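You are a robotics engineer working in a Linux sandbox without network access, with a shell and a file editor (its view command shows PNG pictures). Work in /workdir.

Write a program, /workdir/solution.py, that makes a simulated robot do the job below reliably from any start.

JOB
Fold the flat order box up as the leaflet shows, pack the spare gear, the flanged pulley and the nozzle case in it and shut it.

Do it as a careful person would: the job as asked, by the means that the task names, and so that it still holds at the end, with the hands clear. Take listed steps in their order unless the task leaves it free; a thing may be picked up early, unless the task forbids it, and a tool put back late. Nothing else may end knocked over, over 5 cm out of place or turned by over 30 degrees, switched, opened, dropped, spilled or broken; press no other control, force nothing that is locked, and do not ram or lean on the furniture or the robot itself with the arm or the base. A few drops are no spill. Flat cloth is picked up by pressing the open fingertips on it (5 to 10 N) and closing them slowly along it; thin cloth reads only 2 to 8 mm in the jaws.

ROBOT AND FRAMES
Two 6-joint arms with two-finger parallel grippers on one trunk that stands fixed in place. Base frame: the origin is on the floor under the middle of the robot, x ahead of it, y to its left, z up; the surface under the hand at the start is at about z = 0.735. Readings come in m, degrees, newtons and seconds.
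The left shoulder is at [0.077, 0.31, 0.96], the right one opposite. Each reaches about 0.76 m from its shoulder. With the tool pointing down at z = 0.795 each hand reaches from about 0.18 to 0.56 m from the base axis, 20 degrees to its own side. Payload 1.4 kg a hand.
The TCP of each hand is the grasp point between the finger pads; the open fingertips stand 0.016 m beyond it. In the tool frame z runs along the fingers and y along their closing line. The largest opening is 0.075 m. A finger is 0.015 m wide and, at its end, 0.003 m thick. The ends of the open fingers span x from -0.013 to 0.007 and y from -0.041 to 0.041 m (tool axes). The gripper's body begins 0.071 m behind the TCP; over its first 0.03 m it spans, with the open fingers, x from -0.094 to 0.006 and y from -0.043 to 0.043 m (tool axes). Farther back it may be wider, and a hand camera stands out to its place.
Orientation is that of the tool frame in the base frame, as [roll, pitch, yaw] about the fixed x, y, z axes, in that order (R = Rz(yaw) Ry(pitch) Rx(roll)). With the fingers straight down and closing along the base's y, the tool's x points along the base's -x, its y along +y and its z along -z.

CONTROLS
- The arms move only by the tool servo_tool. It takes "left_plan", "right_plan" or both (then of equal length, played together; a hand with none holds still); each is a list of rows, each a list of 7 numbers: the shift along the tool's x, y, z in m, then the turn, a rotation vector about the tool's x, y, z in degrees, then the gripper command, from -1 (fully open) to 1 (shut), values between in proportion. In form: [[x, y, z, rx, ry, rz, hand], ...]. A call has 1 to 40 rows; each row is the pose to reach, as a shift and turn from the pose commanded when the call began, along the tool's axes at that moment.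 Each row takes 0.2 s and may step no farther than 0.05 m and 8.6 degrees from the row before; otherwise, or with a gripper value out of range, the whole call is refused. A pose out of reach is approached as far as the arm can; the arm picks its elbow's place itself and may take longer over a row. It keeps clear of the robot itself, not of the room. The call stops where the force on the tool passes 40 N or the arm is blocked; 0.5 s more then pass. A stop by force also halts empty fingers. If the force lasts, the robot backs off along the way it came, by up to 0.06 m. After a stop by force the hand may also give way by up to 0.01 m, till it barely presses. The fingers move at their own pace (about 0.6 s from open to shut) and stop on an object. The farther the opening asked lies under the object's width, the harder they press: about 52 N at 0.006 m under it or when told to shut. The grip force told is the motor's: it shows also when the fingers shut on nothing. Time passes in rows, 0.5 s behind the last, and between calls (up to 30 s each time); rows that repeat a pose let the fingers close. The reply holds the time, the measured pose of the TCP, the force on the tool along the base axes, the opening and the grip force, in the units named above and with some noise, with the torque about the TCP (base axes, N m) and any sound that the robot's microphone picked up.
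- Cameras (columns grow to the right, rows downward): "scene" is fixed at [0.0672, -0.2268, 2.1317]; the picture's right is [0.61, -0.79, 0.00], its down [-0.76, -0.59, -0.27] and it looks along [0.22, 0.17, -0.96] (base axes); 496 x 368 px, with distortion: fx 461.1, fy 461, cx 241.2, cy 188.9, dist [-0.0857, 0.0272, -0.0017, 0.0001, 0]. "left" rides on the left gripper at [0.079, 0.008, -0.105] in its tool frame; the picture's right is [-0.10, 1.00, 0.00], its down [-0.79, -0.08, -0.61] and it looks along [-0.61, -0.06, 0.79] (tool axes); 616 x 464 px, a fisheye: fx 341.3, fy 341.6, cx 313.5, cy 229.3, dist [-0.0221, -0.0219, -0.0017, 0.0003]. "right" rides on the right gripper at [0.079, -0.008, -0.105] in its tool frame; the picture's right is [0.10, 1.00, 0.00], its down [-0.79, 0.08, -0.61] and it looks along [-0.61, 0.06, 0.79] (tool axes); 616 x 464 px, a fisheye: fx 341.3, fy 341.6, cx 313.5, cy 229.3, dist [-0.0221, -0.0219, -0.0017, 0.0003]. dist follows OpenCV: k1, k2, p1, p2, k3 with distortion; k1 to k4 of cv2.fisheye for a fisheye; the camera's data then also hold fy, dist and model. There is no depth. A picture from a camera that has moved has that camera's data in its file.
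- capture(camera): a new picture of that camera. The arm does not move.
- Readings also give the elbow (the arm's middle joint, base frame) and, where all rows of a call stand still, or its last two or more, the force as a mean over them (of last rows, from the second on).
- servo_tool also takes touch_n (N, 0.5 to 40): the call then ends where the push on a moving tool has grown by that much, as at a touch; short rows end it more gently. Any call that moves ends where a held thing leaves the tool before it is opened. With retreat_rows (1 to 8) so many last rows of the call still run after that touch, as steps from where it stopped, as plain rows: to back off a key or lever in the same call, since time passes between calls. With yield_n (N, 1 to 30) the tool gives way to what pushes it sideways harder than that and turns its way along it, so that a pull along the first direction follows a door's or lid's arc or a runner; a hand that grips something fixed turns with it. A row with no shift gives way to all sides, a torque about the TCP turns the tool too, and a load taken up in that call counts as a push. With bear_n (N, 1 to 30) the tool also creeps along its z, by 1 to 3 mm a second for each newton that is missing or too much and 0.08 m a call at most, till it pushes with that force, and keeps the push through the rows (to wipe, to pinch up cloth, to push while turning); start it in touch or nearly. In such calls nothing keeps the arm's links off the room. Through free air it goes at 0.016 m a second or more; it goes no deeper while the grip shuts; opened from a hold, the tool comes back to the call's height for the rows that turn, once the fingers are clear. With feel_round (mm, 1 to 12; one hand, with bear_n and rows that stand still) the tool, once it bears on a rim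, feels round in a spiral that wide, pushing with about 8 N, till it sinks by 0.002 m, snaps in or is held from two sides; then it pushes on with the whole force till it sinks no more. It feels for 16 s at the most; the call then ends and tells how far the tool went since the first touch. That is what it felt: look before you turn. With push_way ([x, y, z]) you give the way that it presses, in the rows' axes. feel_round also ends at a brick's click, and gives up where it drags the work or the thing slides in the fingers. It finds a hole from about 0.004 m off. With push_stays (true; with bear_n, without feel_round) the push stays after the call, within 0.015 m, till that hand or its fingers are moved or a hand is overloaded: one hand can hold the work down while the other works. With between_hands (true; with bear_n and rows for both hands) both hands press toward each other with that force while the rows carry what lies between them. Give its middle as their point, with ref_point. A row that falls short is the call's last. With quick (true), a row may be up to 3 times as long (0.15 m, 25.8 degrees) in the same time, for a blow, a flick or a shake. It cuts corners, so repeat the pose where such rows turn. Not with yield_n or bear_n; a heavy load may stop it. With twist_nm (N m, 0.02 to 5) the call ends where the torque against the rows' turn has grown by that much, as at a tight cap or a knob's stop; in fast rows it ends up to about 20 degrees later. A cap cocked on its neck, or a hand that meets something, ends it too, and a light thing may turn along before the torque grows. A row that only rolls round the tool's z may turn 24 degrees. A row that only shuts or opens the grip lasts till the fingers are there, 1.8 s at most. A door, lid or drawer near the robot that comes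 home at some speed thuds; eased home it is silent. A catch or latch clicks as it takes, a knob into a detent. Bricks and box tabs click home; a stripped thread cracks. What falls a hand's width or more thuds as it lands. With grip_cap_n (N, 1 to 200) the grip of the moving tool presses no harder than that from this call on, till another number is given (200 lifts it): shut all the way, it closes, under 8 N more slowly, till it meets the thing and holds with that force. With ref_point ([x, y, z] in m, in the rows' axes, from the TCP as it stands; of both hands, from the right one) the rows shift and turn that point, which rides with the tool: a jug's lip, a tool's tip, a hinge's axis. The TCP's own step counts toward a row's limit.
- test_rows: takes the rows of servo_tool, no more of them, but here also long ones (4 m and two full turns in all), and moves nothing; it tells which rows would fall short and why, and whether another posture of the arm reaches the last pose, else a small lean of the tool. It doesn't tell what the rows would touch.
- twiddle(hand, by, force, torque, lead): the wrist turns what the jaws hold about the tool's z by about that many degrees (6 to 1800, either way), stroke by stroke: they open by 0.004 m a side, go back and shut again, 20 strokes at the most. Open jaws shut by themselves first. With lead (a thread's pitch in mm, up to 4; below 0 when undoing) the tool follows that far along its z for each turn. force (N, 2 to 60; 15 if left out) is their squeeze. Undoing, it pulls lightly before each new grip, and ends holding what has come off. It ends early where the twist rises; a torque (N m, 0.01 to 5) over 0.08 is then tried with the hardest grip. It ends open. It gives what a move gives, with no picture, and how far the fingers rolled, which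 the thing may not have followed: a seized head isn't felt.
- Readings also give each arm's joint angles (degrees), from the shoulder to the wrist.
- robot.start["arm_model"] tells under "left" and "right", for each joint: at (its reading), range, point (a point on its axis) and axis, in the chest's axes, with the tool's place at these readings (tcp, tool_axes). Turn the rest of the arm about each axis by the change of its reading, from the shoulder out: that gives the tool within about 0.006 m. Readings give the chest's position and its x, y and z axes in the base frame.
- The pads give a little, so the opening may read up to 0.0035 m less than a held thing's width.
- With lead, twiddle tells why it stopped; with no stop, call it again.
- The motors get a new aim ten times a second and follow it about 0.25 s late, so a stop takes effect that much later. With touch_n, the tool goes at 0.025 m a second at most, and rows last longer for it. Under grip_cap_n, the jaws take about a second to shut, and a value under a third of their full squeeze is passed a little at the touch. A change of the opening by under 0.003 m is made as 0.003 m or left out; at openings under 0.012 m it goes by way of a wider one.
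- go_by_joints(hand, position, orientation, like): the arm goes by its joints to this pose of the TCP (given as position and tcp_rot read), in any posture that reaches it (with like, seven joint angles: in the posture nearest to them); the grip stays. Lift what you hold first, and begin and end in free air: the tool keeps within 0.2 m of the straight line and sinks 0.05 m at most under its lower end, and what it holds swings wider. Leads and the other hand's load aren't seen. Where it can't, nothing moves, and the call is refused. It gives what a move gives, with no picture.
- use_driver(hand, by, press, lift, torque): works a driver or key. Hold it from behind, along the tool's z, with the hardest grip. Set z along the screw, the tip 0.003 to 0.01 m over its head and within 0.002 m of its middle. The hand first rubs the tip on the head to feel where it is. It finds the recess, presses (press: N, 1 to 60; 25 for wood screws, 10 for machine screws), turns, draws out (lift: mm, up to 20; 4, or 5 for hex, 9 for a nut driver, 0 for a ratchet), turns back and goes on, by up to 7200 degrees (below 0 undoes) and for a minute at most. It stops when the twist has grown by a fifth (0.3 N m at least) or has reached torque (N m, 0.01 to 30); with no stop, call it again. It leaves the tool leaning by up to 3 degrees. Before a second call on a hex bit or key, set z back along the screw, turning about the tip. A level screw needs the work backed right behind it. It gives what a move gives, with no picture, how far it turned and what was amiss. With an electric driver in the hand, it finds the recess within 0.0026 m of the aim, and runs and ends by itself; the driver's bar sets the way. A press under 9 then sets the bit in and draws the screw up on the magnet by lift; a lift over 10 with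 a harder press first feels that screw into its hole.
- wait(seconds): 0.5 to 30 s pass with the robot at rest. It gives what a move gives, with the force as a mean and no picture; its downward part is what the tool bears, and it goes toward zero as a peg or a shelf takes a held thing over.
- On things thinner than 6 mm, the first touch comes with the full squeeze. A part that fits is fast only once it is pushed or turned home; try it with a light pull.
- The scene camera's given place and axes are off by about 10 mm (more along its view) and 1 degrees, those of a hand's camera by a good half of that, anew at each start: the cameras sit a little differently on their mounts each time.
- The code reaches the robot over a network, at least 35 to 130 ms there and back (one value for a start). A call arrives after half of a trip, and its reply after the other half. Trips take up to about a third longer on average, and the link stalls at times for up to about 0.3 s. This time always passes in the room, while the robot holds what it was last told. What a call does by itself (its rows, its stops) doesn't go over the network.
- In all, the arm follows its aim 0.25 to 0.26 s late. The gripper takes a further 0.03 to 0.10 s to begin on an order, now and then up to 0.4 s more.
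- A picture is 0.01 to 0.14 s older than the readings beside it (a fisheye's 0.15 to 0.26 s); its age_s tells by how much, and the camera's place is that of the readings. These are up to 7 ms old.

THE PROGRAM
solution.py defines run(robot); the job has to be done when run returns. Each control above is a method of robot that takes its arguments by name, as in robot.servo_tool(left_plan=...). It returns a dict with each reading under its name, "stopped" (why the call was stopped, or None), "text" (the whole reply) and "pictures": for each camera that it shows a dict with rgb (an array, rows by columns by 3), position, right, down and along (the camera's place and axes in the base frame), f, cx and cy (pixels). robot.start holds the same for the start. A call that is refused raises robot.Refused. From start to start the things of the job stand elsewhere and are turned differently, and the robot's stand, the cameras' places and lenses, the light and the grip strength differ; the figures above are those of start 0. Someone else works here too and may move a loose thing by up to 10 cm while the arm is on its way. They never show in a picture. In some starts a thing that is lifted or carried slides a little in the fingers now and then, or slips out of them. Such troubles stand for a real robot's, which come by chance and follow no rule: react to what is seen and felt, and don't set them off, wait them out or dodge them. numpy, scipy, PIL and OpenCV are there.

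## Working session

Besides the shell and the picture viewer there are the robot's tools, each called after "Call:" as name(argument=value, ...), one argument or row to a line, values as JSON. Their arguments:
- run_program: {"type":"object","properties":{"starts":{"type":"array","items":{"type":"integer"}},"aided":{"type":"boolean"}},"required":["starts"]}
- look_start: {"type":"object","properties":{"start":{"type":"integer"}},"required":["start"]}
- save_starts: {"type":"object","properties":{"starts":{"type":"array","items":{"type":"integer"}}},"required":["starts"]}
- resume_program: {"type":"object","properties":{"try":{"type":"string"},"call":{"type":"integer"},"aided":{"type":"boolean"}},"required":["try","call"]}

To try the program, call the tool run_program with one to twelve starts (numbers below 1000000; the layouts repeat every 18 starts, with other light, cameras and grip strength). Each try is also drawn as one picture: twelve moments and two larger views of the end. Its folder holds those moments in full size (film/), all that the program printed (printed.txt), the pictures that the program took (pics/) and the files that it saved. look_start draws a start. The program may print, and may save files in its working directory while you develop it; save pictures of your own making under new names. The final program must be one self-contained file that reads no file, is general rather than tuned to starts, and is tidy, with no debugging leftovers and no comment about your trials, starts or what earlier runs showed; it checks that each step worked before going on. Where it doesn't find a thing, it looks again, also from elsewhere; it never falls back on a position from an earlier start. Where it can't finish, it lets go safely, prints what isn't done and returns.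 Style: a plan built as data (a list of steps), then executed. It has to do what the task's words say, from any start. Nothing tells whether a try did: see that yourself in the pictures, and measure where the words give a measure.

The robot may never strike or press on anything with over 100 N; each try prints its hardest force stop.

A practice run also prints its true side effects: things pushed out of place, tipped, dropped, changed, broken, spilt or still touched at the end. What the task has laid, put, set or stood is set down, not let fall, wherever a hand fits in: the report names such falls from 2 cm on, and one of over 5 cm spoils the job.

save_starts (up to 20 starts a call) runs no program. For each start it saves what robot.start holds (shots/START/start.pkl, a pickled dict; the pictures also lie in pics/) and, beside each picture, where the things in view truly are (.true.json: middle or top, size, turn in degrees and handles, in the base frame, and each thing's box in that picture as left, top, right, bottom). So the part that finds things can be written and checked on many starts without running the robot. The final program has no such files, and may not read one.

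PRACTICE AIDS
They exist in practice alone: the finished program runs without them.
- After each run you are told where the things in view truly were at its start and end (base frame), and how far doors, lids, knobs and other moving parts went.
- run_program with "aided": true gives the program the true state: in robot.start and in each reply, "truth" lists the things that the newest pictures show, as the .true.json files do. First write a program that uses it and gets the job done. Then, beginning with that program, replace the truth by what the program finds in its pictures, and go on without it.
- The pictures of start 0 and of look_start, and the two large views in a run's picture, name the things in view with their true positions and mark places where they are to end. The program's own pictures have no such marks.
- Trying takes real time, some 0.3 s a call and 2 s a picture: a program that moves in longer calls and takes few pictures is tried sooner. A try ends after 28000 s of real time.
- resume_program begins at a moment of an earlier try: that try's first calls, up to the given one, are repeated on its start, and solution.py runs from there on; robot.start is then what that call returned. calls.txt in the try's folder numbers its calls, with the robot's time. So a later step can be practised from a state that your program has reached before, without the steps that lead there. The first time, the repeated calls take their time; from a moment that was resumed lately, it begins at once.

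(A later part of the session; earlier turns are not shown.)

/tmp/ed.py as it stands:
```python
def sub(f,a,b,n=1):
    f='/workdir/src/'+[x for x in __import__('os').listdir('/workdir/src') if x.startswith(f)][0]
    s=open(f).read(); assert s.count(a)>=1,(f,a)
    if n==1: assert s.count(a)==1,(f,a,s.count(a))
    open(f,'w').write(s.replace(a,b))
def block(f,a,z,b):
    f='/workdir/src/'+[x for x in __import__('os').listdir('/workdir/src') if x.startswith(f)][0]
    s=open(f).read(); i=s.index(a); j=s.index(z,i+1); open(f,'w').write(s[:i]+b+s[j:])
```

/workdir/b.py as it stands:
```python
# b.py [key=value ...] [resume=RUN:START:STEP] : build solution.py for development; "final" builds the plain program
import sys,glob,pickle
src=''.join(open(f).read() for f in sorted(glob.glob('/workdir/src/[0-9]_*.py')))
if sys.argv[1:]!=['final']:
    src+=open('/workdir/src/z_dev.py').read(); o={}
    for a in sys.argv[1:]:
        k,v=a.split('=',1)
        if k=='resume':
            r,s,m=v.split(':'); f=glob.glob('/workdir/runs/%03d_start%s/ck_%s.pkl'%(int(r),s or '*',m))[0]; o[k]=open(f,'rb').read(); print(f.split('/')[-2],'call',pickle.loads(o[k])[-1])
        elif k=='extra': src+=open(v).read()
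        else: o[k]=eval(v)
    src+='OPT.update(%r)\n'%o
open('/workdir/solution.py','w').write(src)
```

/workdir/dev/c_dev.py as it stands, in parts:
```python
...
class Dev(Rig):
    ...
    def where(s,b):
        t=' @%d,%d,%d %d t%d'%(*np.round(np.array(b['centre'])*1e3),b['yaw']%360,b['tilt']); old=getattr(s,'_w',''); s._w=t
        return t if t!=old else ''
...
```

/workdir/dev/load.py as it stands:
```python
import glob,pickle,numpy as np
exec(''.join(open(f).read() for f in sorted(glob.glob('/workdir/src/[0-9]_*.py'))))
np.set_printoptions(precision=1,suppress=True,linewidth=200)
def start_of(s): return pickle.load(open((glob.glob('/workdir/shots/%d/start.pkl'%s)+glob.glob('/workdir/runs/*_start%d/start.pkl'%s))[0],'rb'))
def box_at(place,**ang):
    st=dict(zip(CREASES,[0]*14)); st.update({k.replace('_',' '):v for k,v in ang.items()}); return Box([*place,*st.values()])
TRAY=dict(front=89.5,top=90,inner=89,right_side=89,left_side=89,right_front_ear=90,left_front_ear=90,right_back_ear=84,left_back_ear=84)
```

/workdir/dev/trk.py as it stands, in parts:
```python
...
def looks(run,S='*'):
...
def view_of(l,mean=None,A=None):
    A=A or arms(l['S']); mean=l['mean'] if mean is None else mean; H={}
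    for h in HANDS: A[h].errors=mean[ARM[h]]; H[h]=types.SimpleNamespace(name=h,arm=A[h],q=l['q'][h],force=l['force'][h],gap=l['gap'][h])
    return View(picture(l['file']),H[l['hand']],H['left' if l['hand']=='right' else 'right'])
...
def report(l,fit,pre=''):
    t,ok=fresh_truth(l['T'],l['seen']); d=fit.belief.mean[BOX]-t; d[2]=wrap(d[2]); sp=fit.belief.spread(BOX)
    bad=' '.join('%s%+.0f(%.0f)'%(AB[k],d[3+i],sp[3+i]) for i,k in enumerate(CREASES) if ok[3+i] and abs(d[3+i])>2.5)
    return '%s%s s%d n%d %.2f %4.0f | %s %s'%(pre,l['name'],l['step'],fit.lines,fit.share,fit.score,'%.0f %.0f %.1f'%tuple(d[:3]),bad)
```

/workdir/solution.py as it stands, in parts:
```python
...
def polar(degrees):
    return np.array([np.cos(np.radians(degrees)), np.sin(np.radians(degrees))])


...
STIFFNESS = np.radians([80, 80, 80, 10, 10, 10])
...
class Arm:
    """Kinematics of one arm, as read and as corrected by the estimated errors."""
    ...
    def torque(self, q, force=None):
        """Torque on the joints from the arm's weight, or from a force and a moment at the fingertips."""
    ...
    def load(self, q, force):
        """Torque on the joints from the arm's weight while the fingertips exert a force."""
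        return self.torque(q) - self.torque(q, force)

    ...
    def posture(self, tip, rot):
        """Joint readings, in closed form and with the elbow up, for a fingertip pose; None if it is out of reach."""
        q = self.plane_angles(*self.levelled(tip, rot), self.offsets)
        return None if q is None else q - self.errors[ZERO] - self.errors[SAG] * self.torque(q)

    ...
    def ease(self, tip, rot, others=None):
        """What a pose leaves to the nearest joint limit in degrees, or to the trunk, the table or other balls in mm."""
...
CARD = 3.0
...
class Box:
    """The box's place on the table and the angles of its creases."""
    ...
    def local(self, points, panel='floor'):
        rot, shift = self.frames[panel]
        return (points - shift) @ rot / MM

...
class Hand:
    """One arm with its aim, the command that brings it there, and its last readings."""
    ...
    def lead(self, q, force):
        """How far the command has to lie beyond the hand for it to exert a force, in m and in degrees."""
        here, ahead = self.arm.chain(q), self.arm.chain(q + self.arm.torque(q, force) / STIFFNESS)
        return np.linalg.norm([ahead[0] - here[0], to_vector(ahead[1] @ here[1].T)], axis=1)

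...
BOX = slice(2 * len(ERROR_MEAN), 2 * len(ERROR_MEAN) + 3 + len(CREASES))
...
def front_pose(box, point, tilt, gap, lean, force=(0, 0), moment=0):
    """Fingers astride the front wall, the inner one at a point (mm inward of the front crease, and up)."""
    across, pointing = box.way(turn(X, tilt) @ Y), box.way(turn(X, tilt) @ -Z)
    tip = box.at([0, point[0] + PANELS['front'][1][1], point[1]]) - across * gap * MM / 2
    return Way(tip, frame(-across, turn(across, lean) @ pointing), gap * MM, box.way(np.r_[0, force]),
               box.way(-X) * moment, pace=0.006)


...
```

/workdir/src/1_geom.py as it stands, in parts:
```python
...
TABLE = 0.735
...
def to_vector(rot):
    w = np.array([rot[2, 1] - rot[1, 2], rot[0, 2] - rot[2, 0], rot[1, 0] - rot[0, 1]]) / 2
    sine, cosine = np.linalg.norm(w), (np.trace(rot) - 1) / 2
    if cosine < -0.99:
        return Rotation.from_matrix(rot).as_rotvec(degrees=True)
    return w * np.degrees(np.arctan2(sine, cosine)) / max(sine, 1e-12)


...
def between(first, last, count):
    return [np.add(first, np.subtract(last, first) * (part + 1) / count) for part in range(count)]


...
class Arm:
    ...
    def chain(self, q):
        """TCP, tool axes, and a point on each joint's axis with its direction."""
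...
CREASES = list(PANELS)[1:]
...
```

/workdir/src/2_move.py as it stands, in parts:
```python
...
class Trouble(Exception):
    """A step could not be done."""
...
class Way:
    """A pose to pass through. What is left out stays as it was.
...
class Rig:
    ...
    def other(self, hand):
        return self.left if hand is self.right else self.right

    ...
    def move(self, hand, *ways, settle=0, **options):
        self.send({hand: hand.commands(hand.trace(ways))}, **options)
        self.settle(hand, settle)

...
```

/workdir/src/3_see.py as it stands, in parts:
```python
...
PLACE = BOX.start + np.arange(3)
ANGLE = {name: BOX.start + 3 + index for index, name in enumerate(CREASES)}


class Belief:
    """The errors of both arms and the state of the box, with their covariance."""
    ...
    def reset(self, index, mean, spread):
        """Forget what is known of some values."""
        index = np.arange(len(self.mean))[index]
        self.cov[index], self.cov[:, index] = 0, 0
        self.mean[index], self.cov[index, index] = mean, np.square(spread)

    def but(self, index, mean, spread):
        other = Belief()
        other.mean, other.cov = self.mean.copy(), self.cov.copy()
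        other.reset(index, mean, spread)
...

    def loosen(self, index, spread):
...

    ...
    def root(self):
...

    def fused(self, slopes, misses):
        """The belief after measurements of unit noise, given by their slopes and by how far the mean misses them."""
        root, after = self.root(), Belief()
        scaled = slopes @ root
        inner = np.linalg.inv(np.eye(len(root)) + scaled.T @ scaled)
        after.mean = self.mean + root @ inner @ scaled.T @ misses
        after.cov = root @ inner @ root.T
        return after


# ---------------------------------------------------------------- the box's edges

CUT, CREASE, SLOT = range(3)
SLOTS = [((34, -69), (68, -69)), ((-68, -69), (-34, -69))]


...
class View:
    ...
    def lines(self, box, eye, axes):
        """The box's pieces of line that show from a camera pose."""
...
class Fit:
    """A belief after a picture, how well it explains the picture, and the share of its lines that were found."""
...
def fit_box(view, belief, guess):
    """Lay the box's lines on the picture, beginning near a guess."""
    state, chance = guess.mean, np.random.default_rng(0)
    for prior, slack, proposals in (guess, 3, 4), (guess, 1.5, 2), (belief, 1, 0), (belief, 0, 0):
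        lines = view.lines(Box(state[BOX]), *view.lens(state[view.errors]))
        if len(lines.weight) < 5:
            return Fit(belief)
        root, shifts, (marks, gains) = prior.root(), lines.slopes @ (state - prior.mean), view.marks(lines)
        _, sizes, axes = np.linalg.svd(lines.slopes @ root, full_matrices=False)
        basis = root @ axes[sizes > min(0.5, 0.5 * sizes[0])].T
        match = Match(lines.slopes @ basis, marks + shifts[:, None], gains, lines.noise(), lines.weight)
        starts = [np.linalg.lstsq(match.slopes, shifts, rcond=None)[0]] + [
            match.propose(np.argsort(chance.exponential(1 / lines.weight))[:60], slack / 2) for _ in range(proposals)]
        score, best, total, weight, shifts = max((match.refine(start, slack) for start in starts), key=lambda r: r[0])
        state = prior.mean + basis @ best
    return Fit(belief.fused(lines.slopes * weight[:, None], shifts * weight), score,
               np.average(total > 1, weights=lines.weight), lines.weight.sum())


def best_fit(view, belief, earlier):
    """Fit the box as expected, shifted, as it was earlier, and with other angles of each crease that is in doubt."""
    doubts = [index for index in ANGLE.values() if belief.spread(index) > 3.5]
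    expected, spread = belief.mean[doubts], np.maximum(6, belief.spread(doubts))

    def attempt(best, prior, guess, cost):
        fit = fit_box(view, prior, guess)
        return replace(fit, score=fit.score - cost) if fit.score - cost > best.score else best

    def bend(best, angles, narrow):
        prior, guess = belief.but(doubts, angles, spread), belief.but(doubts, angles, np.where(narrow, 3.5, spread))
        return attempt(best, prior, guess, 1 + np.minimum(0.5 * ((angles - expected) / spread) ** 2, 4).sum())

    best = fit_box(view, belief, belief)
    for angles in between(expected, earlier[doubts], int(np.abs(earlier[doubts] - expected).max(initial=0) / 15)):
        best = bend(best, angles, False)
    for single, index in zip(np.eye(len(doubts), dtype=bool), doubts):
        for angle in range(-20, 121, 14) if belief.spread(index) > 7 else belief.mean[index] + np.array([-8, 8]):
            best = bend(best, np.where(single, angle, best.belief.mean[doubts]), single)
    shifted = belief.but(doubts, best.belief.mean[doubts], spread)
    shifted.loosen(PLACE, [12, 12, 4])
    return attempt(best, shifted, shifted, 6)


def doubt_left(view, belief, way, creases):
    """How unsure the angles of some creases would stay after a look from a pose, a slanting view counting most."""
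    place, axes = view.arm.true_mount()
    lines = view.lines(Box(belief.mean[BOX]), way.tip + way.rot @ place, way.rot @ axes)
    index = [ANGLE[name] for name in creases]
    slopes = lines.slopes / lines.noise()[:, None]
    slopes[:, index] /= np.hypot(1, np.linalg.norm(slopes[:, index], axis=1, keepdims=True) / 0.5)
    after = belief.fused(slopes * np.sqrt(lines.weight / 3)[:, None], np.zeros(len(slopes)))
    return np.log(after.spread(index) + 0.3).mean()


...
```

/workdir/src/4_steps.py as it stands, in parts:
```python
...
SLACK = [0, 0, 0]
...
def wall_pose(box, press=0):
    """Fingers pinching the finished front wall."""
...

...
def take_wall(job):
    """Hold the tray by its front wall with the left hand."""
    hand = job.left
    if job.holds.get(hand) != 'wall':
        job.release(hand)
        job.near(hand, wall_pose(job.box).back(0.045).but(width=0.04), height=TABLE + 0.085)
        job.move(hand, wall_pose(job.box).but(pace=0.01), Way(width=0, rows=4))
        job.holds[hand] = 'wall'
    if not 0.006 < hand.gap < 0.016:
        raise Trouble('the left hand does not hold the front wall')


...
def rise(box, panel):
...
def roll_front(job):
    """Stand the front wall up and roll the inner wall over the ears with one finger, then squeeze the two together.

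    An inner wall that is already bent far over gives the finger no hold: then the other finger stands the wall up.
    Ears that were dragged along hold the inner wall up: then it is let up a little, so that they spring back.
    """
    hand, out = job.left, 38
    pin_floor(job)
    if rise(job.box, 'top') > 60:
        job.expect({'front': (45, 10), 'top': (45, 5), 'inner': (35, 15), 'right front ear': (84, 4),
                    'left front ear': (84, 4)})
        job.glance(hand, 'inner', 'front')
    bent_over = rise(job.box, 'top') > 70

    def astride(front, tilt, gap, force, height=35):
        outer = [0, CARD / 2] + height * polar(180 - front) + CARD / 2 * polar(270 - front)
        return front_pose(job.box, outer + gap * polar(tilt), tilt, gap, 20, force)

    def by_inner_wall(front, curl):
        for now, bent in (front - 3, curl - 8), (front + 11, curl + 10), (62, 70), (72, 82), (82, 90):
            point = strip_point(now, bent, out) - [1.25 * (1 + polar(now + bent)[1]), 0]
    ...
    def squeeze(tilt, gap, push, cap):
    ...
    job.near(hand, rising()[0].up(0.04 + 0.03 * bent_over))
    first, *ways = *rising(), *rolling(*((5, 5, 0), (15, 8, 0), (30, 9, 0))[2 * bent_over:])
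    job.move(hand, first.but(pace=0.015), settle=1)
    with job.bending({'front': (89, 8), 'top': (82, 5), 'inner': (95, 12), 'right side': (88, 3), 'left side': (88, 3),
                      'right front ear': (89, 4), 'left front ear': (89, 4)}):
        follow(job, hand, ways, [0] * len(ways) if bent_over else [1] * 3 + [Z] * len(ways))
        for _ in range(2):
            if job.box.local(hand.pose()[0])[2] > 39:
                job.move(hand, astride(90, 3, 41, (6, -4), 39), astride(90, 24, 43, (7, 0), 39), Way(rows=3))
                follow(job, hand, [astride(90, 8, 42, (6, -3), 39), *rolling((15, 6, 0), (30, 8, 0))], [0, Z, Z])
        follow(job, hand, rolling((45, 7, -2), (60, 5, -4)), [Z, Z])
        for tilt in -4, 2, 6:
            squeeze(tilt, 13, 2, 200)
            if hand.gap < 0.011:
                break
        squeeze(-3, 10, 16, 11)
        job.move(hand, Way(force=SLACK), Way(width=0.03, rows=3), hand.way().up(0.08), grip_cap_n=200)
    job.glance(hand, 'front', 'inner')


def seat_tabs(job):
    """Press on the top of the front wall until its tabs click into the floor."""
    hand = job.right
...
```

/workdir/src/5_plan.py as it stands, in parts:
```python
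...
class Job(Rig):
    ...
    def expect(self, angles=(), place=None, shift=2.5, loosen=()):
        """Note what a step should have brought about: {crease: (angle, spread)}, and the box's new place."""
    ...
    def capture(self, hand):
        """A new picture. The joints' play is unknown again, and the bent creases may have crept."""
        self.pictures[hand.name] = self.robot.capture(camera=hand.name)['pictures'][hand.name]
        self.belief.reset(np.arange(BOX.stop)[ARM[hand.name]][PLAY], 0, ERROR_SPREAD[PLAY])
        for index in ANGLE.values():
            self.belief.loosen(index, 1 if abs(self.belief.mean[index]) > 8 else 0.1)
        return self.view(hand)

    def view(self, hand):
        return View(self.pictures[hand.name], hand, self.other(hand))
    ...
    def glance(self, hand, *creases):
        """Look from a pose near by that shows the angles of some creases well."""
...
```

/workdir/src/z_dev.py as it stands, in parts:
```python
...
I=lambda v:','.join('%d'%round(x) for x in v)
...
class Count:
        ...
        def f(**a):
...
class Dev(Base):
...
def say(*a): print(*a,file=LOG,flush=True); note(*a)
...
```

```bash
cd /workdir; grep -h -B2 "blocked" runs/099_start33/log.txt runs/05[01]_start3/log.txt | cut -c1-220 | head -30; cat > /tmp/ld.py <<'EOF'
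import pickle,numpy as np,os
os.chdir('/tmp/dry')
N={'__name__':'__main__'}; exec(open('/workdir/solution.py').read(),N); globals().update(N)
d,H,bel,holds,n=pickle.load(open('/workdir/runs/110_start52/ck_12.pkl','rb'))
x=Hand.__new__(Hand); x.__dict__.update(H['left'][0]); x.arm=Arm.__new__(Arm); x.arm.__dict__.update(H['left'][1])
box=Box(bel['mean'][BOX])
def astride(front, tilt, gap, force, height=35):
    outer = [0, CARD / 2] + height * polar(180 - front) + CARD / 2 * polar(270 - front)
    return front_pose(box, outer + gap * polar(tilt), tilt, gap, 20, force)
for w in astride(90, 3, 41, (6, -4), 39), astride(90, 24, 43, (7, 0), 39),astride(90, 8, 42, (6, -3), 39):
    q=x.arm.posture(w.tip,w.rot); print(q,x.arm.ease(w.tip,w.rot),x.lead(q,np.r_[w.force,w.moment])*[1e3,1], x.arm.torque(q,np.r_[w.force,w.moment])/STIFFNESS,box.local(w.tip))
print(x.arm.low,x.arm.high)
EOF
python3 /tmp/ld.py
```

```text
12 roll the front wall over the ears (call 270, 627s) 
  l272 n114 .85  |  | E -5,1,0 ls+3
   !! stopped in row 10 (left hand): the arm was blocked (hand on something outside); the commanded pose is now the measured one
  RECOVER ['a move was stopped: stopped in row 10 (left hand): the arm was blocked (hand on something outside); the commanded pose is now the measured one'] @416,-168,195 f=82 t=82 i=7 rs=87 rfe=89 ls=91 lfe=89 
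--
grip 12.1
rock r -103,-2,24 e 0,0,0 F 0.0,0.0,0.0 w56 rs=45 ls=15 @403,-157,737 194 t0
   !! ['stopped in row 10 (right hand): the arm was blocked; the commanded pose is now the measured one']
TROUBLE a move was stopped: stopped in row 10 (right hand): the arm was blocked; the commanded pose is now the measured one
--
    lag -85,-33,-61 110 mm 20 deg 0,4,4,11,3,-2 [4.9, 1.9, 12.3]
rock r -103,-2,22 e 0,0,0 F 0.0,0.0,0.0 w58 rs=45 ls=17 @403,-158,737 195 t0
   !! ['stopped in row 1 (right hand): the arm was blocked; the commanded pose is now the measured one']
TROUBLE a move was stopped: stopped in row 1 (right hand): the arm was blocked; the commanded pose is now the measured one
[ 52.1  58.4  59.   48.4 105.4  62.5] 34.028989332455964 [35.7  7.7] [ 1.   0.8 -0.4 -7.  -3.   1.4] [ -0.  -57.5  41.6]
[48.5 41.8 94.7 10.4 95.5 62.7] 55.32336849093385 [57.9 11.2] [ 1.2 -0.7 -1.6 -8.1 -3.1  1.6] [ -0.  -58.4  49.2]
[ 51.3  53.1  69.4  38.7 103.2  62.3] 44.40364413718308 [36.8  7.9] [ 1.   0.4 -0.6 -6.8 -2.8  1.3] [ -0.  -57.2  43.4]
[-148.  -88.    2.  -88.    2. -118.] [173. 118. 175.  88. 178. 118.]
```

```bash
cd /workdir; cat > /tmp/x1.py <<'EOF'
_call=Dev.call
def call(s,control,**k):
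    _call(s,control,**k)
    h=s.left
    if 'left_plan' in k:
        a,b=h.arm.chain(h.sent),h.arm.chain(h.q)
        say('      lag n%d %.0fmm %.1fdeg'%(len(k['left_plan']),np.linalg.norm(a[0]-b[0])*1e3,np.linalg.norm(to_vector(a[1]@b[1].T))),I(h.sent-h.q),'T',s.reply['left_wrist_torque'],'t',s.reply['time'])
    if s.reply['stopped'] and 'blocked' in s.reply['stopped']: say(s.reply['text'])
Dev.call=call
EOF
python3 b.py verbose=1 stop=14 halt=1 resume=110:52:12 extra=/tmp/x1.py
```

```text
110_start52 call 249
```

Call:
resume_program(
  try="110_start52",
  call=249,
  aided=true,
)

```text
start 52: the program ran to its end; ended at 586 s after 16 calls; force stops 0; side effects: order box is still touched; order box inner is still touched; picture: runs/111_start52/film.png
truly, at the start (base frame, m): flat order box middle [0.483, -0.194, 0.736], turned 169.0 degrees; spare gear middle [0.419, 0.177, 0.754], turned -96.0 degrees; flat order box inside top [0.482, -0.196, 0.738], turned 169.0 degrees; flanged pulley middle [0.501, 0.168, 0.754], turned -96.0 degrees; nozzle case middle [0.584, 0.159, 0.754], turned -92.0 degrees; order board middle [0.496, 0.169, 0.74], turned -96.0 degrees; flat order box right side middle [0.369, -0.173, 0.736], turned to 0.0 degrees (shut 90.0, open 0.0); flat order box right front ear middle [0.388, -0.072, 0.736], turned to -0.0 degrees (shut 90.0, open 0.0); flat order box right back ear middle [0.351, -0.271, 0.736], turned to 0.0 degrees (shut 90.0, open 0.0); flat order box inner wall middle [0.511, -0.042, 0.736], turned to 0.0 degrees (shut 90.0, open 0.0); flat order box front wall middle [0.501, -0.095, 0.736], turned to -0.0 degrees (shut 90.0, open 0.0); flat order box back wall middle [0.464, -0.293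, 0.736], turned to -0.0 degrees (shut 90.0, open 0.0); flat order box wall top middle [0.506, -0.068, 0.736], turned to -0.0 degrees (shut 90.0, open 0.0); flat order box right lid wing middle [0.342, -0.37, 0.736], turned to 0.0 degrees (shut 90.0, open 0.0); flat order box lid middle [0.446, -0.387, 0.736], turned to 0.0 degrees (shut 90.0, open 0.0); flat order box left side middle [0.596, -0.215, 0.736], turned to 0.0 degrees (shut 90.0, open 0.0)
truly, at the end (base frame, m): flat order box middle [0.415, -0.163, 0.736], turned -167.0 degrees; spare gear middle [0.419, 0.177, 0.754], turned -96.0 degrees; flat order box inside top [0.415, -0.165, 0.738], turned -167.0 degrees; flanged pulley middle [0.501, 0.168, 0.754], turned -96.0 degrees; nozzle case middle [0.584, 0.159, 0.754], turned -92.0 degrees; flat order box wall top middle [0.397, -0.087, 0.785], turned to 84.9 degrees (shut 90.0, open 0.0); flat order box inner wall middle [0.403, -0.113, 0.787], turned to 8.5 degrees (shut 90.0, open 0.0); flat order box front wall middle [0.397, -0.086, 0.76], turned to 83.2 degrees (shut 90.0, open 0.0); flat order box back wall middle [0.437, -0.261, 0.736], turned to 0.0 degrees (shut 90.0, open 0.0); flat order box right front ear middle [0.338, -0.106, 0.76], turned to 89.3 degrees (shut 90.0, open 0.0); flat order box right back ear middle [0.369, -0.253, 0.76], turned to 81.3 degrees (shut 90.0, open 0.0); flat order box left back ear middle [0.495, -0.223, 0.76], turned to 83.4 degrees (shut 90.0, open 0.0); flat order box left front ear middle [0.459, -0.078, 0.76], turned to 89.3 degrees (shut 90.0, open 0.0); flat order box right side middle [0.326, -0.184, 0.761], turned to 91.1 degrees (shut 90.0, open 0.0); flat order box left side middle [0.504,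 -0.143, 0.761], turned to 90.5 degrees (shut 90.0, open 0.0); flat order box lid middle [0.459, -0.355, 0.736], turned to 0.0 degrees (shut 90.0, open 0.0)
truly, parts that move: flat order box right side turns from 90 (shut) to 0 (open) degrees: 0 at the start, 0 to 153.7 on the way, 91.1 at the end; flat order box right front ear turns from 90 (shut) to 0 (open) degrees: -0 at the start, -44.6 to 157.2 on the way, 89.3 at the end; flat order box right back ear turns from 90 (shut) to 0 (open) degrees: 0 at the start, -45 to 158.9 on the way, 81.3 at the end; flat order box inner wall turns from 90 (shut) to 0 (open) degrees: 0 at the start, -0.7 to 17.5 on the way, 8.5 at the end; flat order box front wall turns from 90 (shut) to 0 (open) degrees: -0 at the start, -7.8 to 91.1 on the way, 83.2 at the end; flat order box back wall turns from 90 (shut) to 0 (open) degrees: -0 at the start, -0.6 to 2.1 on the way, 0 at the end; flat order box wall top turns from 90 (shut) to 0 (open) degrees: -0 at the start, -0.2 to 89.5 on the way, 84.9 at the end; flat order box right lid wing turns from 90 (shut) to 0 (open) degrees: 0 at the start, 0 to 0.1 on the way, 0.1 at the end
```

```bash
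cd /workdir; tail -n 32 runs/111_start52/log.txt | cut -c1-330
```

```text
     l 1,-57,45 e -1,2,-5 F -1,3,-11 R 0,2,11 w44 t=90 i=14 rs=92 rfe=102 ls=92 lfe=103 
      lag n2 56mm 4.5deg 0,6,1,-2,-1,1 T [-0.15, 0.02, -0.01] t 582.8
     l 1,-56,43 e -1,-1,-14 F -1,3,-12 R -1,4,13 w41 i=18 
   !! stopped in row 10 (left hand): the arm was blocked (hand on something outside); the commanded pose is now the measured one
      lag n10 65mm 13.3deg 1,-1,-1,-10,-4,2 T [0.04, 0.01, 0.02] t 585.8
time: 585.8
left_position: [0.3905, -0.1038, 0.8047]
left_tcp_rot: [-152.9, 19.3, -159.4]
left_ft_force: [-0.6, 0.5, 0.9]
left_mean force: [1.8, 2.51, 0.17]
left_wrist_torque: [0.04, 0.01, 0.02]
left_gripper_width: 0.0412
left_grasp_force: 0.1
left_joint angles: [48.5, 41.7, 0.0, 94.5, 11.5, 96.4, 62.5]
left_elbow: [0.1901, 0.1529, 1.1571]
right_position: [0.4227, -0.2078, 0.7565]
right_tcp_rot: [179.1, 46.6, -89.9]
right_ft_force: [0.6, -0.6, 0.1]
right_mean force: [-0.06, -0.89, 21.65]
right_wrist_torque: [0.04, -0.01, 0.02]
right_gripper_width: 0.0
right_grasp_force: 39.9
right_joint angles: [0.3, 41.0, 0.0, 109.2, 31.0, 43.4, -90.7]
right_elbow: [0.253, -0.299, 1.1589]
left joints allow a turn about the tool's z of: [180.0, -50.0]
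chest position: [-0.0, 0.0, 0.9599]
chest axes: [[1.0, 0.0, 0.0], [0.0, 1.0, -0.0001], [0.0, 0.0001, 1.0]]
stops so far: 1
stopped in row 10 (left hand): the arm was blocked (hand on something outside); the commanded pose is now the measured one
     l -1,-61,50 e 0,0,0 F 0,0,0 R -1,0,1 w41 @414,-163,193 f=83 t=85 i=9 rfe=89 lfe=89 
  RECOVER ['a move was stopped: stopped in row 10 (left hand): the arm was blocked (hand on something outside); the commanded pose is now the measured one'] 
TROUBLE halt 
```

```bash
cd /workdir; grep -h -i "lag\|blocked" runs/0[45][0-9]_start3/log.txt runs/0[45][0-9]_start3/printed.txt 2>/dev/null | cut -c1-110 | awk '!s[$0]++' | awk '/blocked/{print prev; print "  BLOCKED"; next} {prev=$0; n=split($0,a," "); if (a[3]>85) print}' | tail -40; python3 b.py verbose=0; python3 dry.py 23 "
_c=Hand.commands; MX={}
def commands(s,rows):
    for q,w,f in rows:
        l=np.abs(s.arm.torque(q,f)/STIFFNESS); k=(JOB[0].index,s.name[0]); MX[k]=np.maximum(MX.get(k,0),np.r_[l,s.lead(q,f)*[1e3,1]])
    return _c(s,rows)
Hand.commands=commands
import atexit; atexit.register(lambda:[print(k,v) for k,v in MX.items() if v[:6].max()>6])" | grep "^(" 
```

```text
  BLOCKED

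  BLOCKED

  BLOCKED

  BLOCKED
    lag -61,-36,-69 99 mm 15 deg 0,7,4,2,6,-1 [6.2, 1.6, 21.7]
    lag -73,-37,-68 107 mm 17 deg 0,7,5,4,6,-1 [7.0, 1.9, 21.0]
    lag -80,-40,-67 111 mm 19 deg 0,7,5,6,6,-1 [6.0, 1.0, 20.2]
    lag -83,-38,-64 112 mm 19 deg 0,6,5,8,5,-1 [5.1, 2.4, 18.3]
    lag -85,-37,-62 111 mm 19 deg 0,5,4,9,5,-2 [6.0, 2.0, 17.2]
    lag -86,-35,-61 111 mm 19 deg 0,5,4,9,4,-2 [5.7, 2.1, 14.7]
    lag -85,-33,-61 110 mm 20 deg 0,4,4,11,3,-2 [4.9, 1.9, 12.3]
    lag -85,-33,-61 110 mm 20 deg 0,4,4,11,3,-2 [4.9, 1.9, 12.3]
  BLOCKED
    lag -85,-33,-61 110 mm 20 deg 0,4,4,11,3,-2 [4.9, 1.9, 12.3]
  BLOCKED
(1, 'r') [ 0.3  4.2  2.5 14.5  4.7  2.9 64.6 12.3]
(2, 'r') [ 1.   6.1  3.3  6.1  9.6  2.9 84.  14.4]
(3, 'r') [ 0.2  5.4  3.7  6.3  4.1  1.1 83.5 15.5]
(3, 'l') [ 0.   3.7  2.1  9.2  5.8  2.2 83.3 15.5]
(4, 'r') [ 0.2  4.   1.1  8.8  6.   1.5 36.3  7.3]
(5, 'l') [ 0.   3.7  2.1  9.3  5.8  2.2 83.8 15.6]
(8, 'l') [ 0.   2.4  1.5  7.7  3.4  1.2 61.4 12.4]
(9, 'r') [ 1.   6.   3.1  6.9 10.   2.9 67.1 11.1]
(10, 'r') [ 0.   4.3  2.1  0.7  9.6  0.  57.5 11.2]
(10, 'l') [ 0.9  0.7  1.5  6.8  3.2  1.4 47.3  9.5]
(11, 'l') [ 0.8  1.5  1.5  9.   2.7  1.9 55.  12.5]
(13, 'r') [ 0.   6.5  3.5  3.   8.   0.1 65.6  9.4]
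```

```bash
cd /workdir; ls dev; cat /tmp/t5.py; grep -l looks.pkl dev/*.py /tmp/*.py; ls runs | tail -50 | tr '\n' ' '; df -h /workdir | tail -1
```

```text
a_geom.py
an1.py
avg.npy
avg.py
b_ctrl.py
c_dev.py
cal3.py
cal_12.pkl
cal_3.pkl
cal_3.py
cal_7.pkl
cam.py
crop.py
dry.py
e_ops.py
env.py
fit0.py
fr.py
kfit.py
kin.py
l.sh
l2.sh
lib0.py
load.py
m.sh
mk.sh
mont.py
p1.py
p10.py
p2.py
p3.py
p4.py
p5.py
p6.py
p7.py
p8.py
p9.py
parts.py
plot.py
r.sh
reach.py
reach_sum.py
s1.py
tips.py
tools.py
trk.py
z_dev_cheat.py
exec(open('/workdir/dev/trk.py').read())
ims=[]; K=1.5 if len(sys.argv)<=5 else 1
for a in sys.argv[1:]:
    run,S,n=a.split('/'); l=[l for l in looks(int(run),S) if l['n']==int(n)][0]; v=view_of(l); ims.append(overlay(v,l['after'],a,k=K))
montage(ims,2 if K>1 else 3)
dev/trk.py
dev/z_dev_cheat.py
/tmp/t1.py
/tmp/t9.py
091_start22 092_start23 093_start23 094_start23 095_start24 095_start25 095_start26 095_start27 095_start28 095_start29 096_start27 098_start27 099_start30 099_start31 099_start32 099_start33 099_start34 099_start35 100_start3 101_start30 102_start30 102_start33 102_start35 103_start30 103_start34 103_start36 103_start37 103_start38 103_start39 104_start39 105_start34 105_start37 105_start40 105_start41 105_start42 105_start43 106_start37 107_start43 107_start44 107_start45 107_start46 107_start47 107_start48 110_start48 110_start49 110_start50 110_start51 110_start52 110_start53 111_start52 /dev/vda        252G  4.3G   77G   6% /
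```

```bash
cd /workdir; cat dev/trk.py; echo ------; cat /tmp/t1.py; echo -----; cat /tmp/t9.py
```

```text
# offline tracker harness
exec(open('/workdir/dev/load.py').read())
import json,sys,time,types
_z=open('/workdir/src/z_dev.py').read(); exec(_z[_z.index('NAMES='):_z.index('OPT=')])
def picture(f):
    p=json.load(open(f[:-4]+'.json')); p=dict(p); p['rgb']=cv2.imread(f)[...,::-1].copy()
    p.setdefault('fy',p['f']); return p
_S={}
def arms(S):
    if S not in _S: _S[S]=start_of(S)
    return {h:Arm(_S[S],h) for h in HANDS}
def looks(run,S='*'):
    d=glob.glob('/workdir/runs/%03d_start%s'%(run,S))[0]; S=int(d.split('start')[-1]); L=pickle.load(open(d+'/looks.pkl','rb'))
    F=sorted((x for x in glob.glob(d+'/pics/*.png') if '/000_' not in x),key=lambda x:int(x.split('/')[-1].split('_')[0])); off=0
    if L and 'cap' in L[0]:
        for l in L: l['file']=F[len(F)-max(x['cap'] for x in L)+l['cap']-1] if 0 else F[l['cap']-1]; l['S']=S; l['name']='%d/%d/%d'%(run,S,l['n'])
        return L
    F=dict(zip([int(x.split()[0]) for x in open(d+'/calls.txt') if 'capture' in x][::-1],F[::-1]))
    if L and not all(l['n'] in F and l['hand'] in F[l['n']] for l in L): off=[o for o in sorted(range(-700,700),key=abs) if all(l['n']+o in F and l['hand'] in F[l['n']+o] for l in L)][0]
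    for l in L: l['file']=F[l['n']+off]; l['S']=S; l['name']='%d/%d/%d'%(run,S,l['n'])
    return L
def view_of(l,mean=None,A=None):
    A=A or arms(l['S']); mean=l['mean'] if mean is None else mean; H={}
    for h in HANDS: A[h].errors=mean[ARM[h]]; H[h]=types.SimpleNamespace(name=h,arm=A[h],q=l['q'][h],force=l['force'][h],gap=l['gap'][h])
    return View(picture(l['file']),H[l['hand']],H['left' if l['hand']=='right' else 'right'])
def overlay(v,state,text='',k=1,raw=False):
    im=(255*np.clip(v.picture['rgb'][...,::-1]/np.percentile(v.picture['rgb'][v.free],75)*0.6,0,1)**0.8).astype(np.uint8); im[~v.free]=im[~v.free]*0.6+[60,0,0]
    im=cv2.resize(im,None,fx=k,fy=k,interpolation=cv2.INTER_CUBIC); L=v.lines(Box(state[BOX]),*v.lens(state[v.errors]))
    if len(L.weight) and not raw:
        c,al,st=L.centre,L.along,L.streak; m,g=v.marks(L); no=np.hypot(0.8,0.5*L.scale); tot=(np.exp(g-0.5*(m/no[:,None])**2)/(2.5*no[:,None])).sum(1)+0.3
        for c,a,s,t in zip(c,al,st,tot):
            P=lambda x:np.int32(((x+.5)*k-.5)*16).tolist()
            cv2.line(im,P(c-a*.6),P(c+a*.6),((255,255,0) if s else (0,255,0)) if t>1 else (0,0,255),1,cv2.LINE_AA,4)
    im=im[::-1,::-1].copy(); cv2.putText(im,text,(5,im.shape[0]-8),0,0.6,(0,255,255),2); return im
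def montage(ims,cols=3,name='m0.png'):
    while len(ims)%cols: ims.append(ims[0]*0)
    m=np.vstack([np.hstack(ims[i:i+cols]) for i in range(0,len(ims),cols)]); s=min(1,1850/m.shape[1],1400/m.shape[0])
    cv2.imwrite('/workdir/'+name,cv2.resize(m,None,fx=s,fy=s,interpolation=cv2.INTER_AREA))
def cal_belief(l):
    b=Belief(); b.mean=l['mean'].copy(); b.cov=l['cov'].copy(); n=2*len(ERROR_MEAN); b.cov[:n]=0; b.cov[:,:n]=0
    sp=ERROR_SPREAD*0.15; sp[PLAY]=ERROR_SPREAD[PLAY]; b.cov[:n,:n]=np.diag(np.r_[sp,sp]**2); return b
def report(l,fit,pre=''):
    t,ok=fresh_truth(l['T'],l['seen']); d=fit.belief.mean[BOX]-t; d[2]=wrap(d[2]); sp=fit.belief.spread(BOX)
    bad=' '.join('%s%+.0f(%.0f)'%(AB[k],d[3+i],sp[3+i]) for i,k in enumerate(CREASES) if ok[3+i] and abs(d[3+i])>2.5)
    return '%s%s s%d n%d %.2f %4.0f | %s %s'%(pre,l['name'],l['step'],fit.lines,fit.share,fit.score,'%.0f %.0f %.1f'%tuple(d[:3]),bad)
------
import pickle,numpy as np,os
os.chdir('/tmp')
N={'__name__':'__main__'}; exec(open('/workdir/solution.py').read(),N)
L=pickle.load(open('/workdir/runs/068_start7/looks.pkl','rb'))
print(len(L)); l=L[-1]
print(l['mean'][60:]); print(N['truth_state'](l['T'])); print(l['seen'])
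-----
exec(open('/workdir/dev/trk.py').read())
for S,n in ((25,276),(29,284),(24,None),(26,None),(28,None)):
    L=pickle.load(open('/workdir/runs/095_start%d/looks.pkl'%S,'rb')); l=[l for l in L if l['step']==15][0]
    A=arms(S); a=A['right']; a.errors=l['after'][ARM['right']]; box=Box(l['after'][BOX]); panel='right wing'
    print(S,box.state[:3],lid_angles(box),'foot',a.points[0]*1e3,'chest',np.array(start_of(S)['chest position'])*1e3)
    def pose(angle, lean, flip):
        axis = box.hinge(panel)[3]; upward = np.sign(axis @ box.way(Y, 'lid'))
        way = pinch_pose(box, panel, angle, 34 * upward, 28, 0, flip); closing = way.rot[:, 1]
        return way.but(rot=frame(closing, turn(closing * flip, lean * upward) @ (-axis * upward)), spin=8)
    for lean in (0,8,15):
        out=[]
        for ang in (0,80,120,145,158):
            w=pose(ang,lean,-1); q=a.posture(w.tip,w.rot); tcp,rot,pts,_=a.chain(q); c=np.vstack([tcp+rot@TIP+BULK[:,:3]@rot.T,pts[3]]); r=np.r_[BULK[:,3],0.04]
            room=np.maximum(c[:,0]-r-TRUNK_FRONT,c[:,2]-r-TRUNK_TOP); k=room.argmin()
            out.append('%d: %.0f nom %.0f k%d %s'%(ang,a.ease(w.tip,w.rot),room[k]*1e3,k,(c[k]*1e3).round()))
        print('  lean',lean,' | '.join(out[2:]))
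```

```bash
cd /workdir; cp -r src /tmp/src_110; cat > /tmp/e3.py <<'EOF'
exec(open('/tmp/ed.py').read())
sub('3',"""ANGLE = {name: BOX.start + 3 + index for index, name in enumerate(CREASES)}
""","""ANGLE = {name: BOX.start + 3 + index for index, name in enumerate(CREASES)}
WALL = [ANGLE[name] for name in ('front', 'top', 'inner')]
WALL_RANGE, WALL_SPRUNG = ((-10, 0, 0), (92, 92, 112)), (48, 46, 60)
""")
sub('3',"""        after.cov = root @ inner @ root.T
        return after
""","""        after.cov = root @ inner @ root.T
        return after

    def bounded(self):
        \"\"\"The belief drawn back to a shape that the double front wall can have, and how unlikely that makes it.\"\"\"
        excess = np.clip(self.mean[WALL], *WALL_RANGE) - self.mean[WALL]
        slopes = np.eye(len(self.mean))[WALL] * (excess != 0)[:, None]
        return self.fused(slopes / 2, excess / 2), 0.5 * np.sum((excess / np.hypot(self.spread(WALL), 2)) ** 2)
""")
sub('3',"""    return Fit(belief.fused(lines.slopes * weight[:, None], shifts * weight), score,
               np.average(total > 1, weights=lines.weight), lines.weight.sum())
""","""    after, strain = belief.fused(lines.slopes * weight[:, None], shifts * weight).bounded()
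    return Fit(after, score - strain, np.average(total > 1, weights=lines.weight), lines.weight.sum())
""")
block('3','def best_fit(','def doubt_left','''def best_fit(view, belief, earlier):
    """Fit the box as expected, as it was earlier, sprung open, with other angles of doubtful creases, and shifted."""
    doubts = [index for index in ANGLE.values() if belief.spread(index) > 3.5]
    expected, spread = belief.mean[doubts], np.maximum(6, belief.spread(doubts))
    others = [earlier]
    if belief.spread(WALL).min() > 3.5 and belief.mean[ANGLE['inner']] > 30:
        others.append(belief.but(WALL, WALL_SPRUNG, 0).mean)
    shapes = [angles for other in others for angles in
              between(expected, other[doubts], int(np.abs(other[doubts] - expected).max(initial=0) / 15))]

    def attempt(best, prior, guess, cost):
        fit = fit_box(view, prior, guess)
        return replace(fit, score=fit.score - cost) if fit.score - cost > best.score else best

    def bend(best, angles, narrow):
        prior, guess = belief.but(doubts, angles, spread), belief.but(doubts, angles, np.where(narrow, 3.5, spread))
        costs = np.minimum(0.5 * ((angles - [expected, *shapes]) / spread) ** 2, 4).sum(1)
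        return attempt(best, prior, guess, 1 + min(costs[0], 4 + costs.min()))

    best = fit_box(view, belief, belief)
    for angles in shapes:
        best = bend(best, angles, False)
    for single, index in zip(np.eye(len(doubts), dtype=bool), doubts):
        for angle in range(-20, 121, 14) if belief.spread(index) > 7 else belief.mean[index] + np.array([-8, 8]):
            best = bend(best, np.where(single, angle, best.belief.mean[doubts]), single)
    shifted = belief.but(doubts, best.belief.mean[doubts], spread)
    shifted.loosen(PLACE, [12, 12, 4])
    return attempt(best, shifted, shifted, 6)


''')
EOF
python3 /tmp/e3.py; cat dev/load.py; cat > /tmp/w1.py <<'EOF'
exec(open('/workdir/dev/trk.py').read())
def bel(l):
    b=Belief(); b.mean=l['mean'].copy(); b.cov=np.float64(l['cov']); return b
L={l['n']:l for l in looks(110,52)[::-1]}
for n in (272,296,300,311):
    l=L[n]; b=bel(l)
    if n>=300:
        b.reset(WALL,(89,82,95),(10,5,12)); e=b.mean
    else: e=l['earlier']
    if n==272: b.reset(ANGLE['top'],82,5)
    t=time.time(); f=best_fit(view_of(l),b,e); print(report(l,f),f.belief.mean[WALL].round(),'%.1fs'%(time.time()-t))
EOF
python3 /tmp/w1.py
```

```text
import glob,pickle,numpy as np
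exec(''.join(open(f).read() for f in sorted(glob.glob('/workdir/src/[0-9]_*.py'))))
np.set_printoptions(precision=1,suppress=True,linewidth=200)
def start_of(s): return pickle.load(open((glob.glob('/workdir/shots/%d/start.pkl'%s)+glob.glob('/workdir/runs/*_start%d/start.pkl'%s))[0],'rb'))
def box_at(place,**ang):
    st=dict(zip(CREASES,[0]*14)); st.update({k.replace('_',' '):v for k,v in ang.items()}); return Box([*place,*st.values()])
TRAY=dict(front=89.5,top=90,inner=89,right_side=89,left_side=89,right_front_ear=90,left_front_ear=90,right_back_ear=84,left_back_ear=84)
110/52/272 s12 n209 0.88  123 | -3 3 0.6 t+7(5) i-5(5) [50. 53.  1.] 8.2s
110/52/296 s12 n125 0.93   73 | 1 -0 -0.1 t+5(5) i-21(5) [89. 75. 87.] 4.1s
110/52/300 s13 n151 0.88   83 | -1 0 0.0 t+3(4) rfe+5(2) lfe+3(6) [51. 50. 62.] 4.2s
110/52/311 s13 n207 0.92  124 | -2 3 -0.2 f-3(2) t+10(5) i-10(4) [41. 57. 53.] 4.4s
```

```bash
cd /workdir; cat > /tmp/e4.py <<'EOF'
exec(open('/tmp/ed.py').read())
sub('5',"""            self.belief.loosen(index, 1 if abs(self.belief.mean[index]) > 8 else 0.1)
""","""            self.belief.loosen(index, 1 if abs(self.belief.mean[index]) > 8 else 0.1)
        if self.box.angle['inner'] > 30 and self.clicks < 2:
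            self.belief.loosen(WALL, [8, 4, 8])
""")
sub('5',"The joints' play is unknown again, and the bent creases may have crept.","The joints' play is unknown again, creases may have crept, and an unlocked wall sprung open.")
sub('4',"""height=TABLE + 0.085)
        job.move(hand, wall_pose(job.box).but(pace=0.01), Way(width=0, rows=4))
""","""height=TABLE + 0.085)
        if job.box.angle['front'] < 80:
            raise Trouble('the front wall has sprung open')
        job.move(hand, wall_pose(job.box).but(pace=0.01), Way(width=0, rows=4))
""")
sub('4',"""astride(90, 24, 43, (7, 0), 39), Way(rows=3))""","""astride(90, 24, 43, (6, 0), 39), Way(rows=2))""")
sub('4',"""        for tilt in -4, 2, 6:
            squeeze(tilt, 13, 2, 200)
            if hand.gap < 0.011:
                break
        squeeze(-3, 10, 16, 11)
""","""        for tilt in -4, 2, 6:
            squeeze(tilt, 13, 2, 200)
            if hand.gap < 0.011:
                break
        squeeze(-3, 10, 16, 11)
        for tilt in -6, 3, -3:
            if job.clicks < 2:
                job.move(hand, Way(force=SLACK), front_pose(job.box, (12, 20), 0, 16, 20).but(rows=4), settle=1)
                squeeze(0, 13, 2, 200)
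                squeeze(tilt, 10, 16, 9)
""")
sub('4',"""    if rise(job.box, 'top') > 60:
        job.expect({'front': (45, 10), 'top': (45, 5), 'inner': (35, 15), 'right front ear': (84, 4),
                    'left front ear': (84, 4)})
        job.glance(hand, 'inner', 'front')
""","""    if rise(job.box, 'top') > 60:
        job.expect(loosen={'front': 8, 'inner': 8})
        job.glance(hand, 'inner', 'front')
""")
EOF
python3 /tmp/e4.py; awk 'length>120{print FILENAME":"FNR": "$0}' src/[1-5]_*.py; python3 b.py verbose=1 stop=14 resume=110:52:12
cat > /tmp/w2.py <<'EOF'
exec(open('/workdir/dev/trk.py').read())
def bel(l):
    b=Belief(); b.mean=l['mean'].copy(); b.cov=np.float64(l['cov']); return b
n=0
for run,S in [(110,s) for s in (48,49,50,51,53)]+[(107,s) for s in (43,44,45,46,47)]:
    for l in looks(run,S):
        b=bel(l)
        if l['step']<1 or b.spread(list(ANGLE.values())).max()<3.5: continue
        f=best_fit(view_of(l),b,l['earlier']); d=(f.belief.mean-l['after'])[BOX]; n+=1
        if np.abs(d).max()>3: print('new',report(l,f)); o=Fit(b.but(BOX,l['after'][BOX],1)); print('old',report(l,o),flush=True)
print('done',n)
EOF
(OMP_NUM_THREADS=1 nice python3 /tmp/w2.py > /tmp/w2.out 2>&1 &)
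```

```text
src/5_plan.py:148:         """A new picture. The joints' play is unknown again, creases may have crept, and an unlocked wall sprung open."""
110_start52 call 249
```

Call:
resume_program(
  try="110_start52",
  call=249,
  aided=true,
)

```text
start 52: the program ran to its end; ended at 634 s after 37 calls; force stops 0; side effects: none; picture: runs/112_start52/film.png
truly, at the start (base frame, m): flat order box middle [0.483, -0.194, 0.736], turned 169.0 degrees; spare gear middle [0.419, 0.177, 0.754], turned -96.0 degrees; flat order box inside top [0.482, -0.196, 0.738], turned 169.0 degrees; flanged pulley middle [0.501, 0.168, 0.754], turned -96.0 degrees; nozzle case middle [0.584, 0.159, 0.754], turned -92.0 degrees; order board middle [0.496, 0.169, 0.74], turned -96.0 degrees; flat order box right side middle [0.369, -0.173, 0.736], turned to 0.0 degrees (shut 90.0, open 0.0); flat order box right front ear middle [0.388, -0.072, 0.736], turned to -0.0 degrees (shut 90.0, open 0.0); flat order box right back ear middle [0.351, -0.271, 0.736], turned to 0.0 degrees (shut 90.0, open 0.0); flat order box inner wall middle [0.511, -0.042, 0.736], turned to 0.0 degrees (shut 90.0, open 0.0); flat order box front wall middle [0.501, -0.095, 0.736], turned to -0.0 degrees (shut 90.0, open 0.0); flat order box back wall middle [0.464, -0.293, 0.736], turned to -0.0 degrees (shut 90.0, open 0.0); flat order box wall top middle [0.506, -0.068, 0.736], turned to -0.0 degrees (shut 90.0, open 0.0); flat order box right lid wing middle [0.342, -0.37, 0.736], turned to 0.0 degrees (shut 90.0, open 0.0); flat order box lid middle [0.446, -0.387, 0.736], turned to 0.0 degrees (shut 90.0, open 0.0); flat order box left side middle [0.596, -0.215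, 0.736], turned to 0.0 degrees (shut 90.0, open 0.0)
truly, at the end (base frame, m): flat order box middle [0.406, -0.149, 0.737], turned -165.0 degrees; spare gear middle [0.419, 0.177, 0.754], turned -96.0 degrees; flat order box inside top [0.407, -0.151, 0.738], turned -165.0 degrees; flanged pulley middle [0.501, 0.168, 0.754], turned -96.0 degrees; nozzle case middle [0.584, 0.159, 0.754], turned -92.0 degrees; flat order box wall top middle [0.387, -0.078, 0.784], turned to 92.4 degrees (shut 90.0, open 0.0); flat order box inner wall middle [0.388, -0.082, 0.761], turned to 86.7 degrees (shut 90.0, open 0.0); flat order box front wall middle [0.386, -0.075, 0.761], turned to 89.4 degrees (shut 90.0, open 0.0); flat order box right front ear middle [0.328, -0.094, 0.76], turned to 89.6 degrees (shut 90.0, open 0.0); flat order box left side middle [0.494, -0.125, 0.761], turned to 90.8 degrees (shut 90.0, open 0.0); flat order box right side middle [0.319, -0.173, 0.761], turned to 91.6 degrees (shut 90.0, open 0.0); flat order box left back ear middle [0.489, -0.206, 0.76], turned to 83.3 degrees (shut 90.0, open 0.0); flat order box right back ear middle [0.365, -0.24, 0.76], turned to 81.2 degrees (shut 90.0, open 0.0); flat order box back wall middle [0.433, -0.246, 0.737], turned to -0.1 degrees (shut 90.0, open 0.0); order board middle [0.496, 0.169, 0.74], turned -96.0 degrees; flat order box lid middle [0.458, -0.338, 0.736], turned to 0.1 degrees (shut 90.0, open 0.0)
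truly, parts that move: flat order box right side turns from 90 (shut) to 0 (open) degrees: 0 at the start, 0 to 91.6 on the way, 91.6 at the end; flat order box right front ear turns from 90 (shut) to 0 (open) degrees: -0 at the start, -0 to 103.9 on the way, 89.6 at the end; flat order box right back ear turns from 90 (shut) to 0 (open) degrees: 0 at the start, 0 to 81.3 on the way, 81.2 at the end; flat order box inner wall turns from 90 (shut) to 0 (open) degrees: 0 at the start, 0 to 110.7 on the way, 86.7 at the end; flat order box front wall turns from 90 (shut) to 0 (open) degrees: -0 at the start, -0 to 91.1 on the way, 89.4 at the end; flat order box back wall turns from 90 (shut) to 0 (open) degrees: -0 at the start, -0.8 to 0.2 on the way, -0.1 at the end; flat order box wall top turns from 90 (shut) to 0 (open) degrees: -0 at the start, -0 to 98.8 on the way, 92.4 at the end; flat order box right lid wing turns from 90 (shut) to 0 (open) degrees: 0 at the start, 0 to 0.1 on the way, 0.1 at the end
```

```bash
cd /workdir; cut -c1-150 runs/112_start52/log.txt; python3 b.py verbose=1 stop=14 resume=110:52:13
```

```text
12 roll the front wall over the ears (call 252, 569s) 
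     l -1,-150,116 e 1,-3,-1 F 0,0,-3 R -3,3,0 w48 
  l254 n125 .91  |  | E -1,3,1 ls+4
     l -1,-150,76 e 1,-2,-1 F -1,0,-3 R -1,1,2 w48 
     l 2,-156,72 e -2,4,3 F -1,0,-2 R -2,3,1 w48 
     l 0,-122,81 e 0,3,1 F 0,0,1 R -4,6,1 w48 f=50 t=53 lfe=80 
     l 0,-99,78 e 0,3,2 F 0,1,0 R -3,5,0 w48 f=60 t=69 i=4 rfe=84 ls=81 lfe=82 
     l 0,-80,68 e 0,4,3 F 1,0,0 R -5,8,1 w48 f=70 t=81 rfe=86 lfe=89 
     l 0,-65,61 e 0,4,0 F 0,1,-4 R -4,5,3 w48 f=84 i=7 rfe=100 ls=85 lfe=105 
     l 1,-58,52 e -1,4,-4 F 0,3,-6 R 0,2,6 w48 f=91 t=86 i=9 rs=90 rfe=104 ls=90 lfe=108 
     l 1,-52,33 e -1,-3,7 F 0,1,-7 R -3,4,6 w45 t=99 i=21 rs=92 rfe=94 lfe=93 
     l 1,-53,26 e -1,-4,8 F 0,1,-8 R 1,-1,7 w42 i=32 
     l 1,-57,24 e -1,-3,0 F 0,1,-6 R -4,7,7 w36 i=40 rfe=92 
     l 1,-62,22 e -1,-2,-4 F 0,1,-4 R -3,6,7 w27 i=52 lfe=92 
     l 0,-70,24 e 0,-2,-2 F -1,0,-2 R 4,-5,2 w9 t=69 i=111 rfe=90 
   !! heard: click, click
     l -1,-70,23 e 1,-3,1 F 0,0,-15 R 2,-2,16 w9 t=79 i=101 
     l 0,-76,104 e 0,3,1 F 1,0,4 R 2,-6,0 w30 f=90 lfe=90 
     l 35,-78,117 e -2,6,0 F 0,0,3 R -3,5,-1 w30 
  l270 n117 .91 f~88 t~82(5) i~99(7) rs~91 rfe~89(4) ls~91 lfe~89(4) |  | E -1,1,0 t+3
13 press the tabs home (call 270, 592s) 
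     r 2,39,54 e -1,-1,2 F 0,0,0 R 1,0,-3 w0 
     r 204,239,215 e -1,1,0 F 0,0,2 R 0,-1,-1 w75 
     l 21,-70,66 e 2,-3,-5 F 0,0,-1 R 0,-1,2 w40 
  l274 n142 .92 t~82(5) i~99(7) rfe~89(3) lfe~89(4) |  | E -1,1,0 t+3
     l 0,-70,24 e 0,-3,-2 F -1,0,-2 R -2,4,0 w9 @416,-165,193 
     l 10,-76,24 e 3,-4,-2 F 1,0,-6 R 3,-4,10 w9 @411,-158,195 
     l 30,-75,69 e 0,2,5 F 1,0,3 R 0,-2,-2 w36 @406,-149,195 t=81 i=98 
     l -46,-439,185 e 1,0,0 F 0,0,-1 R 2,-1,1 w75 
   # right 33 0,0,90
     r 0,-73,73 e 0,1,-1 F 0,0,-1 R 0,0,2 w0 
  r280 n92 .94 t~81(4) i~100(3) lfe~89(4) |  | E -2,-1,1 
     r 3,-72,59 e -3,0,1 F 0,0,2 R -3,-3,1 w0 
     r -2,-73,60 e 2,1,0 F 0,0,1 R -2,-2,0 w0 
     r -4,-74,61 e 4,2,-1 F 0,0,0 R 1,1,1 w0 
     r -2,-73,52 e 2,1,0 F 0,0,-27 R -2,-2,27 w0 t=92 i=87 
     r -1,-71,91 e 1,-1,1 F 0,0,2 R 0,2,-2 w0 
14 raise the back wall and the lid (call 285, 634s) 
TROUBLE stop 
110_start52 call 296
```

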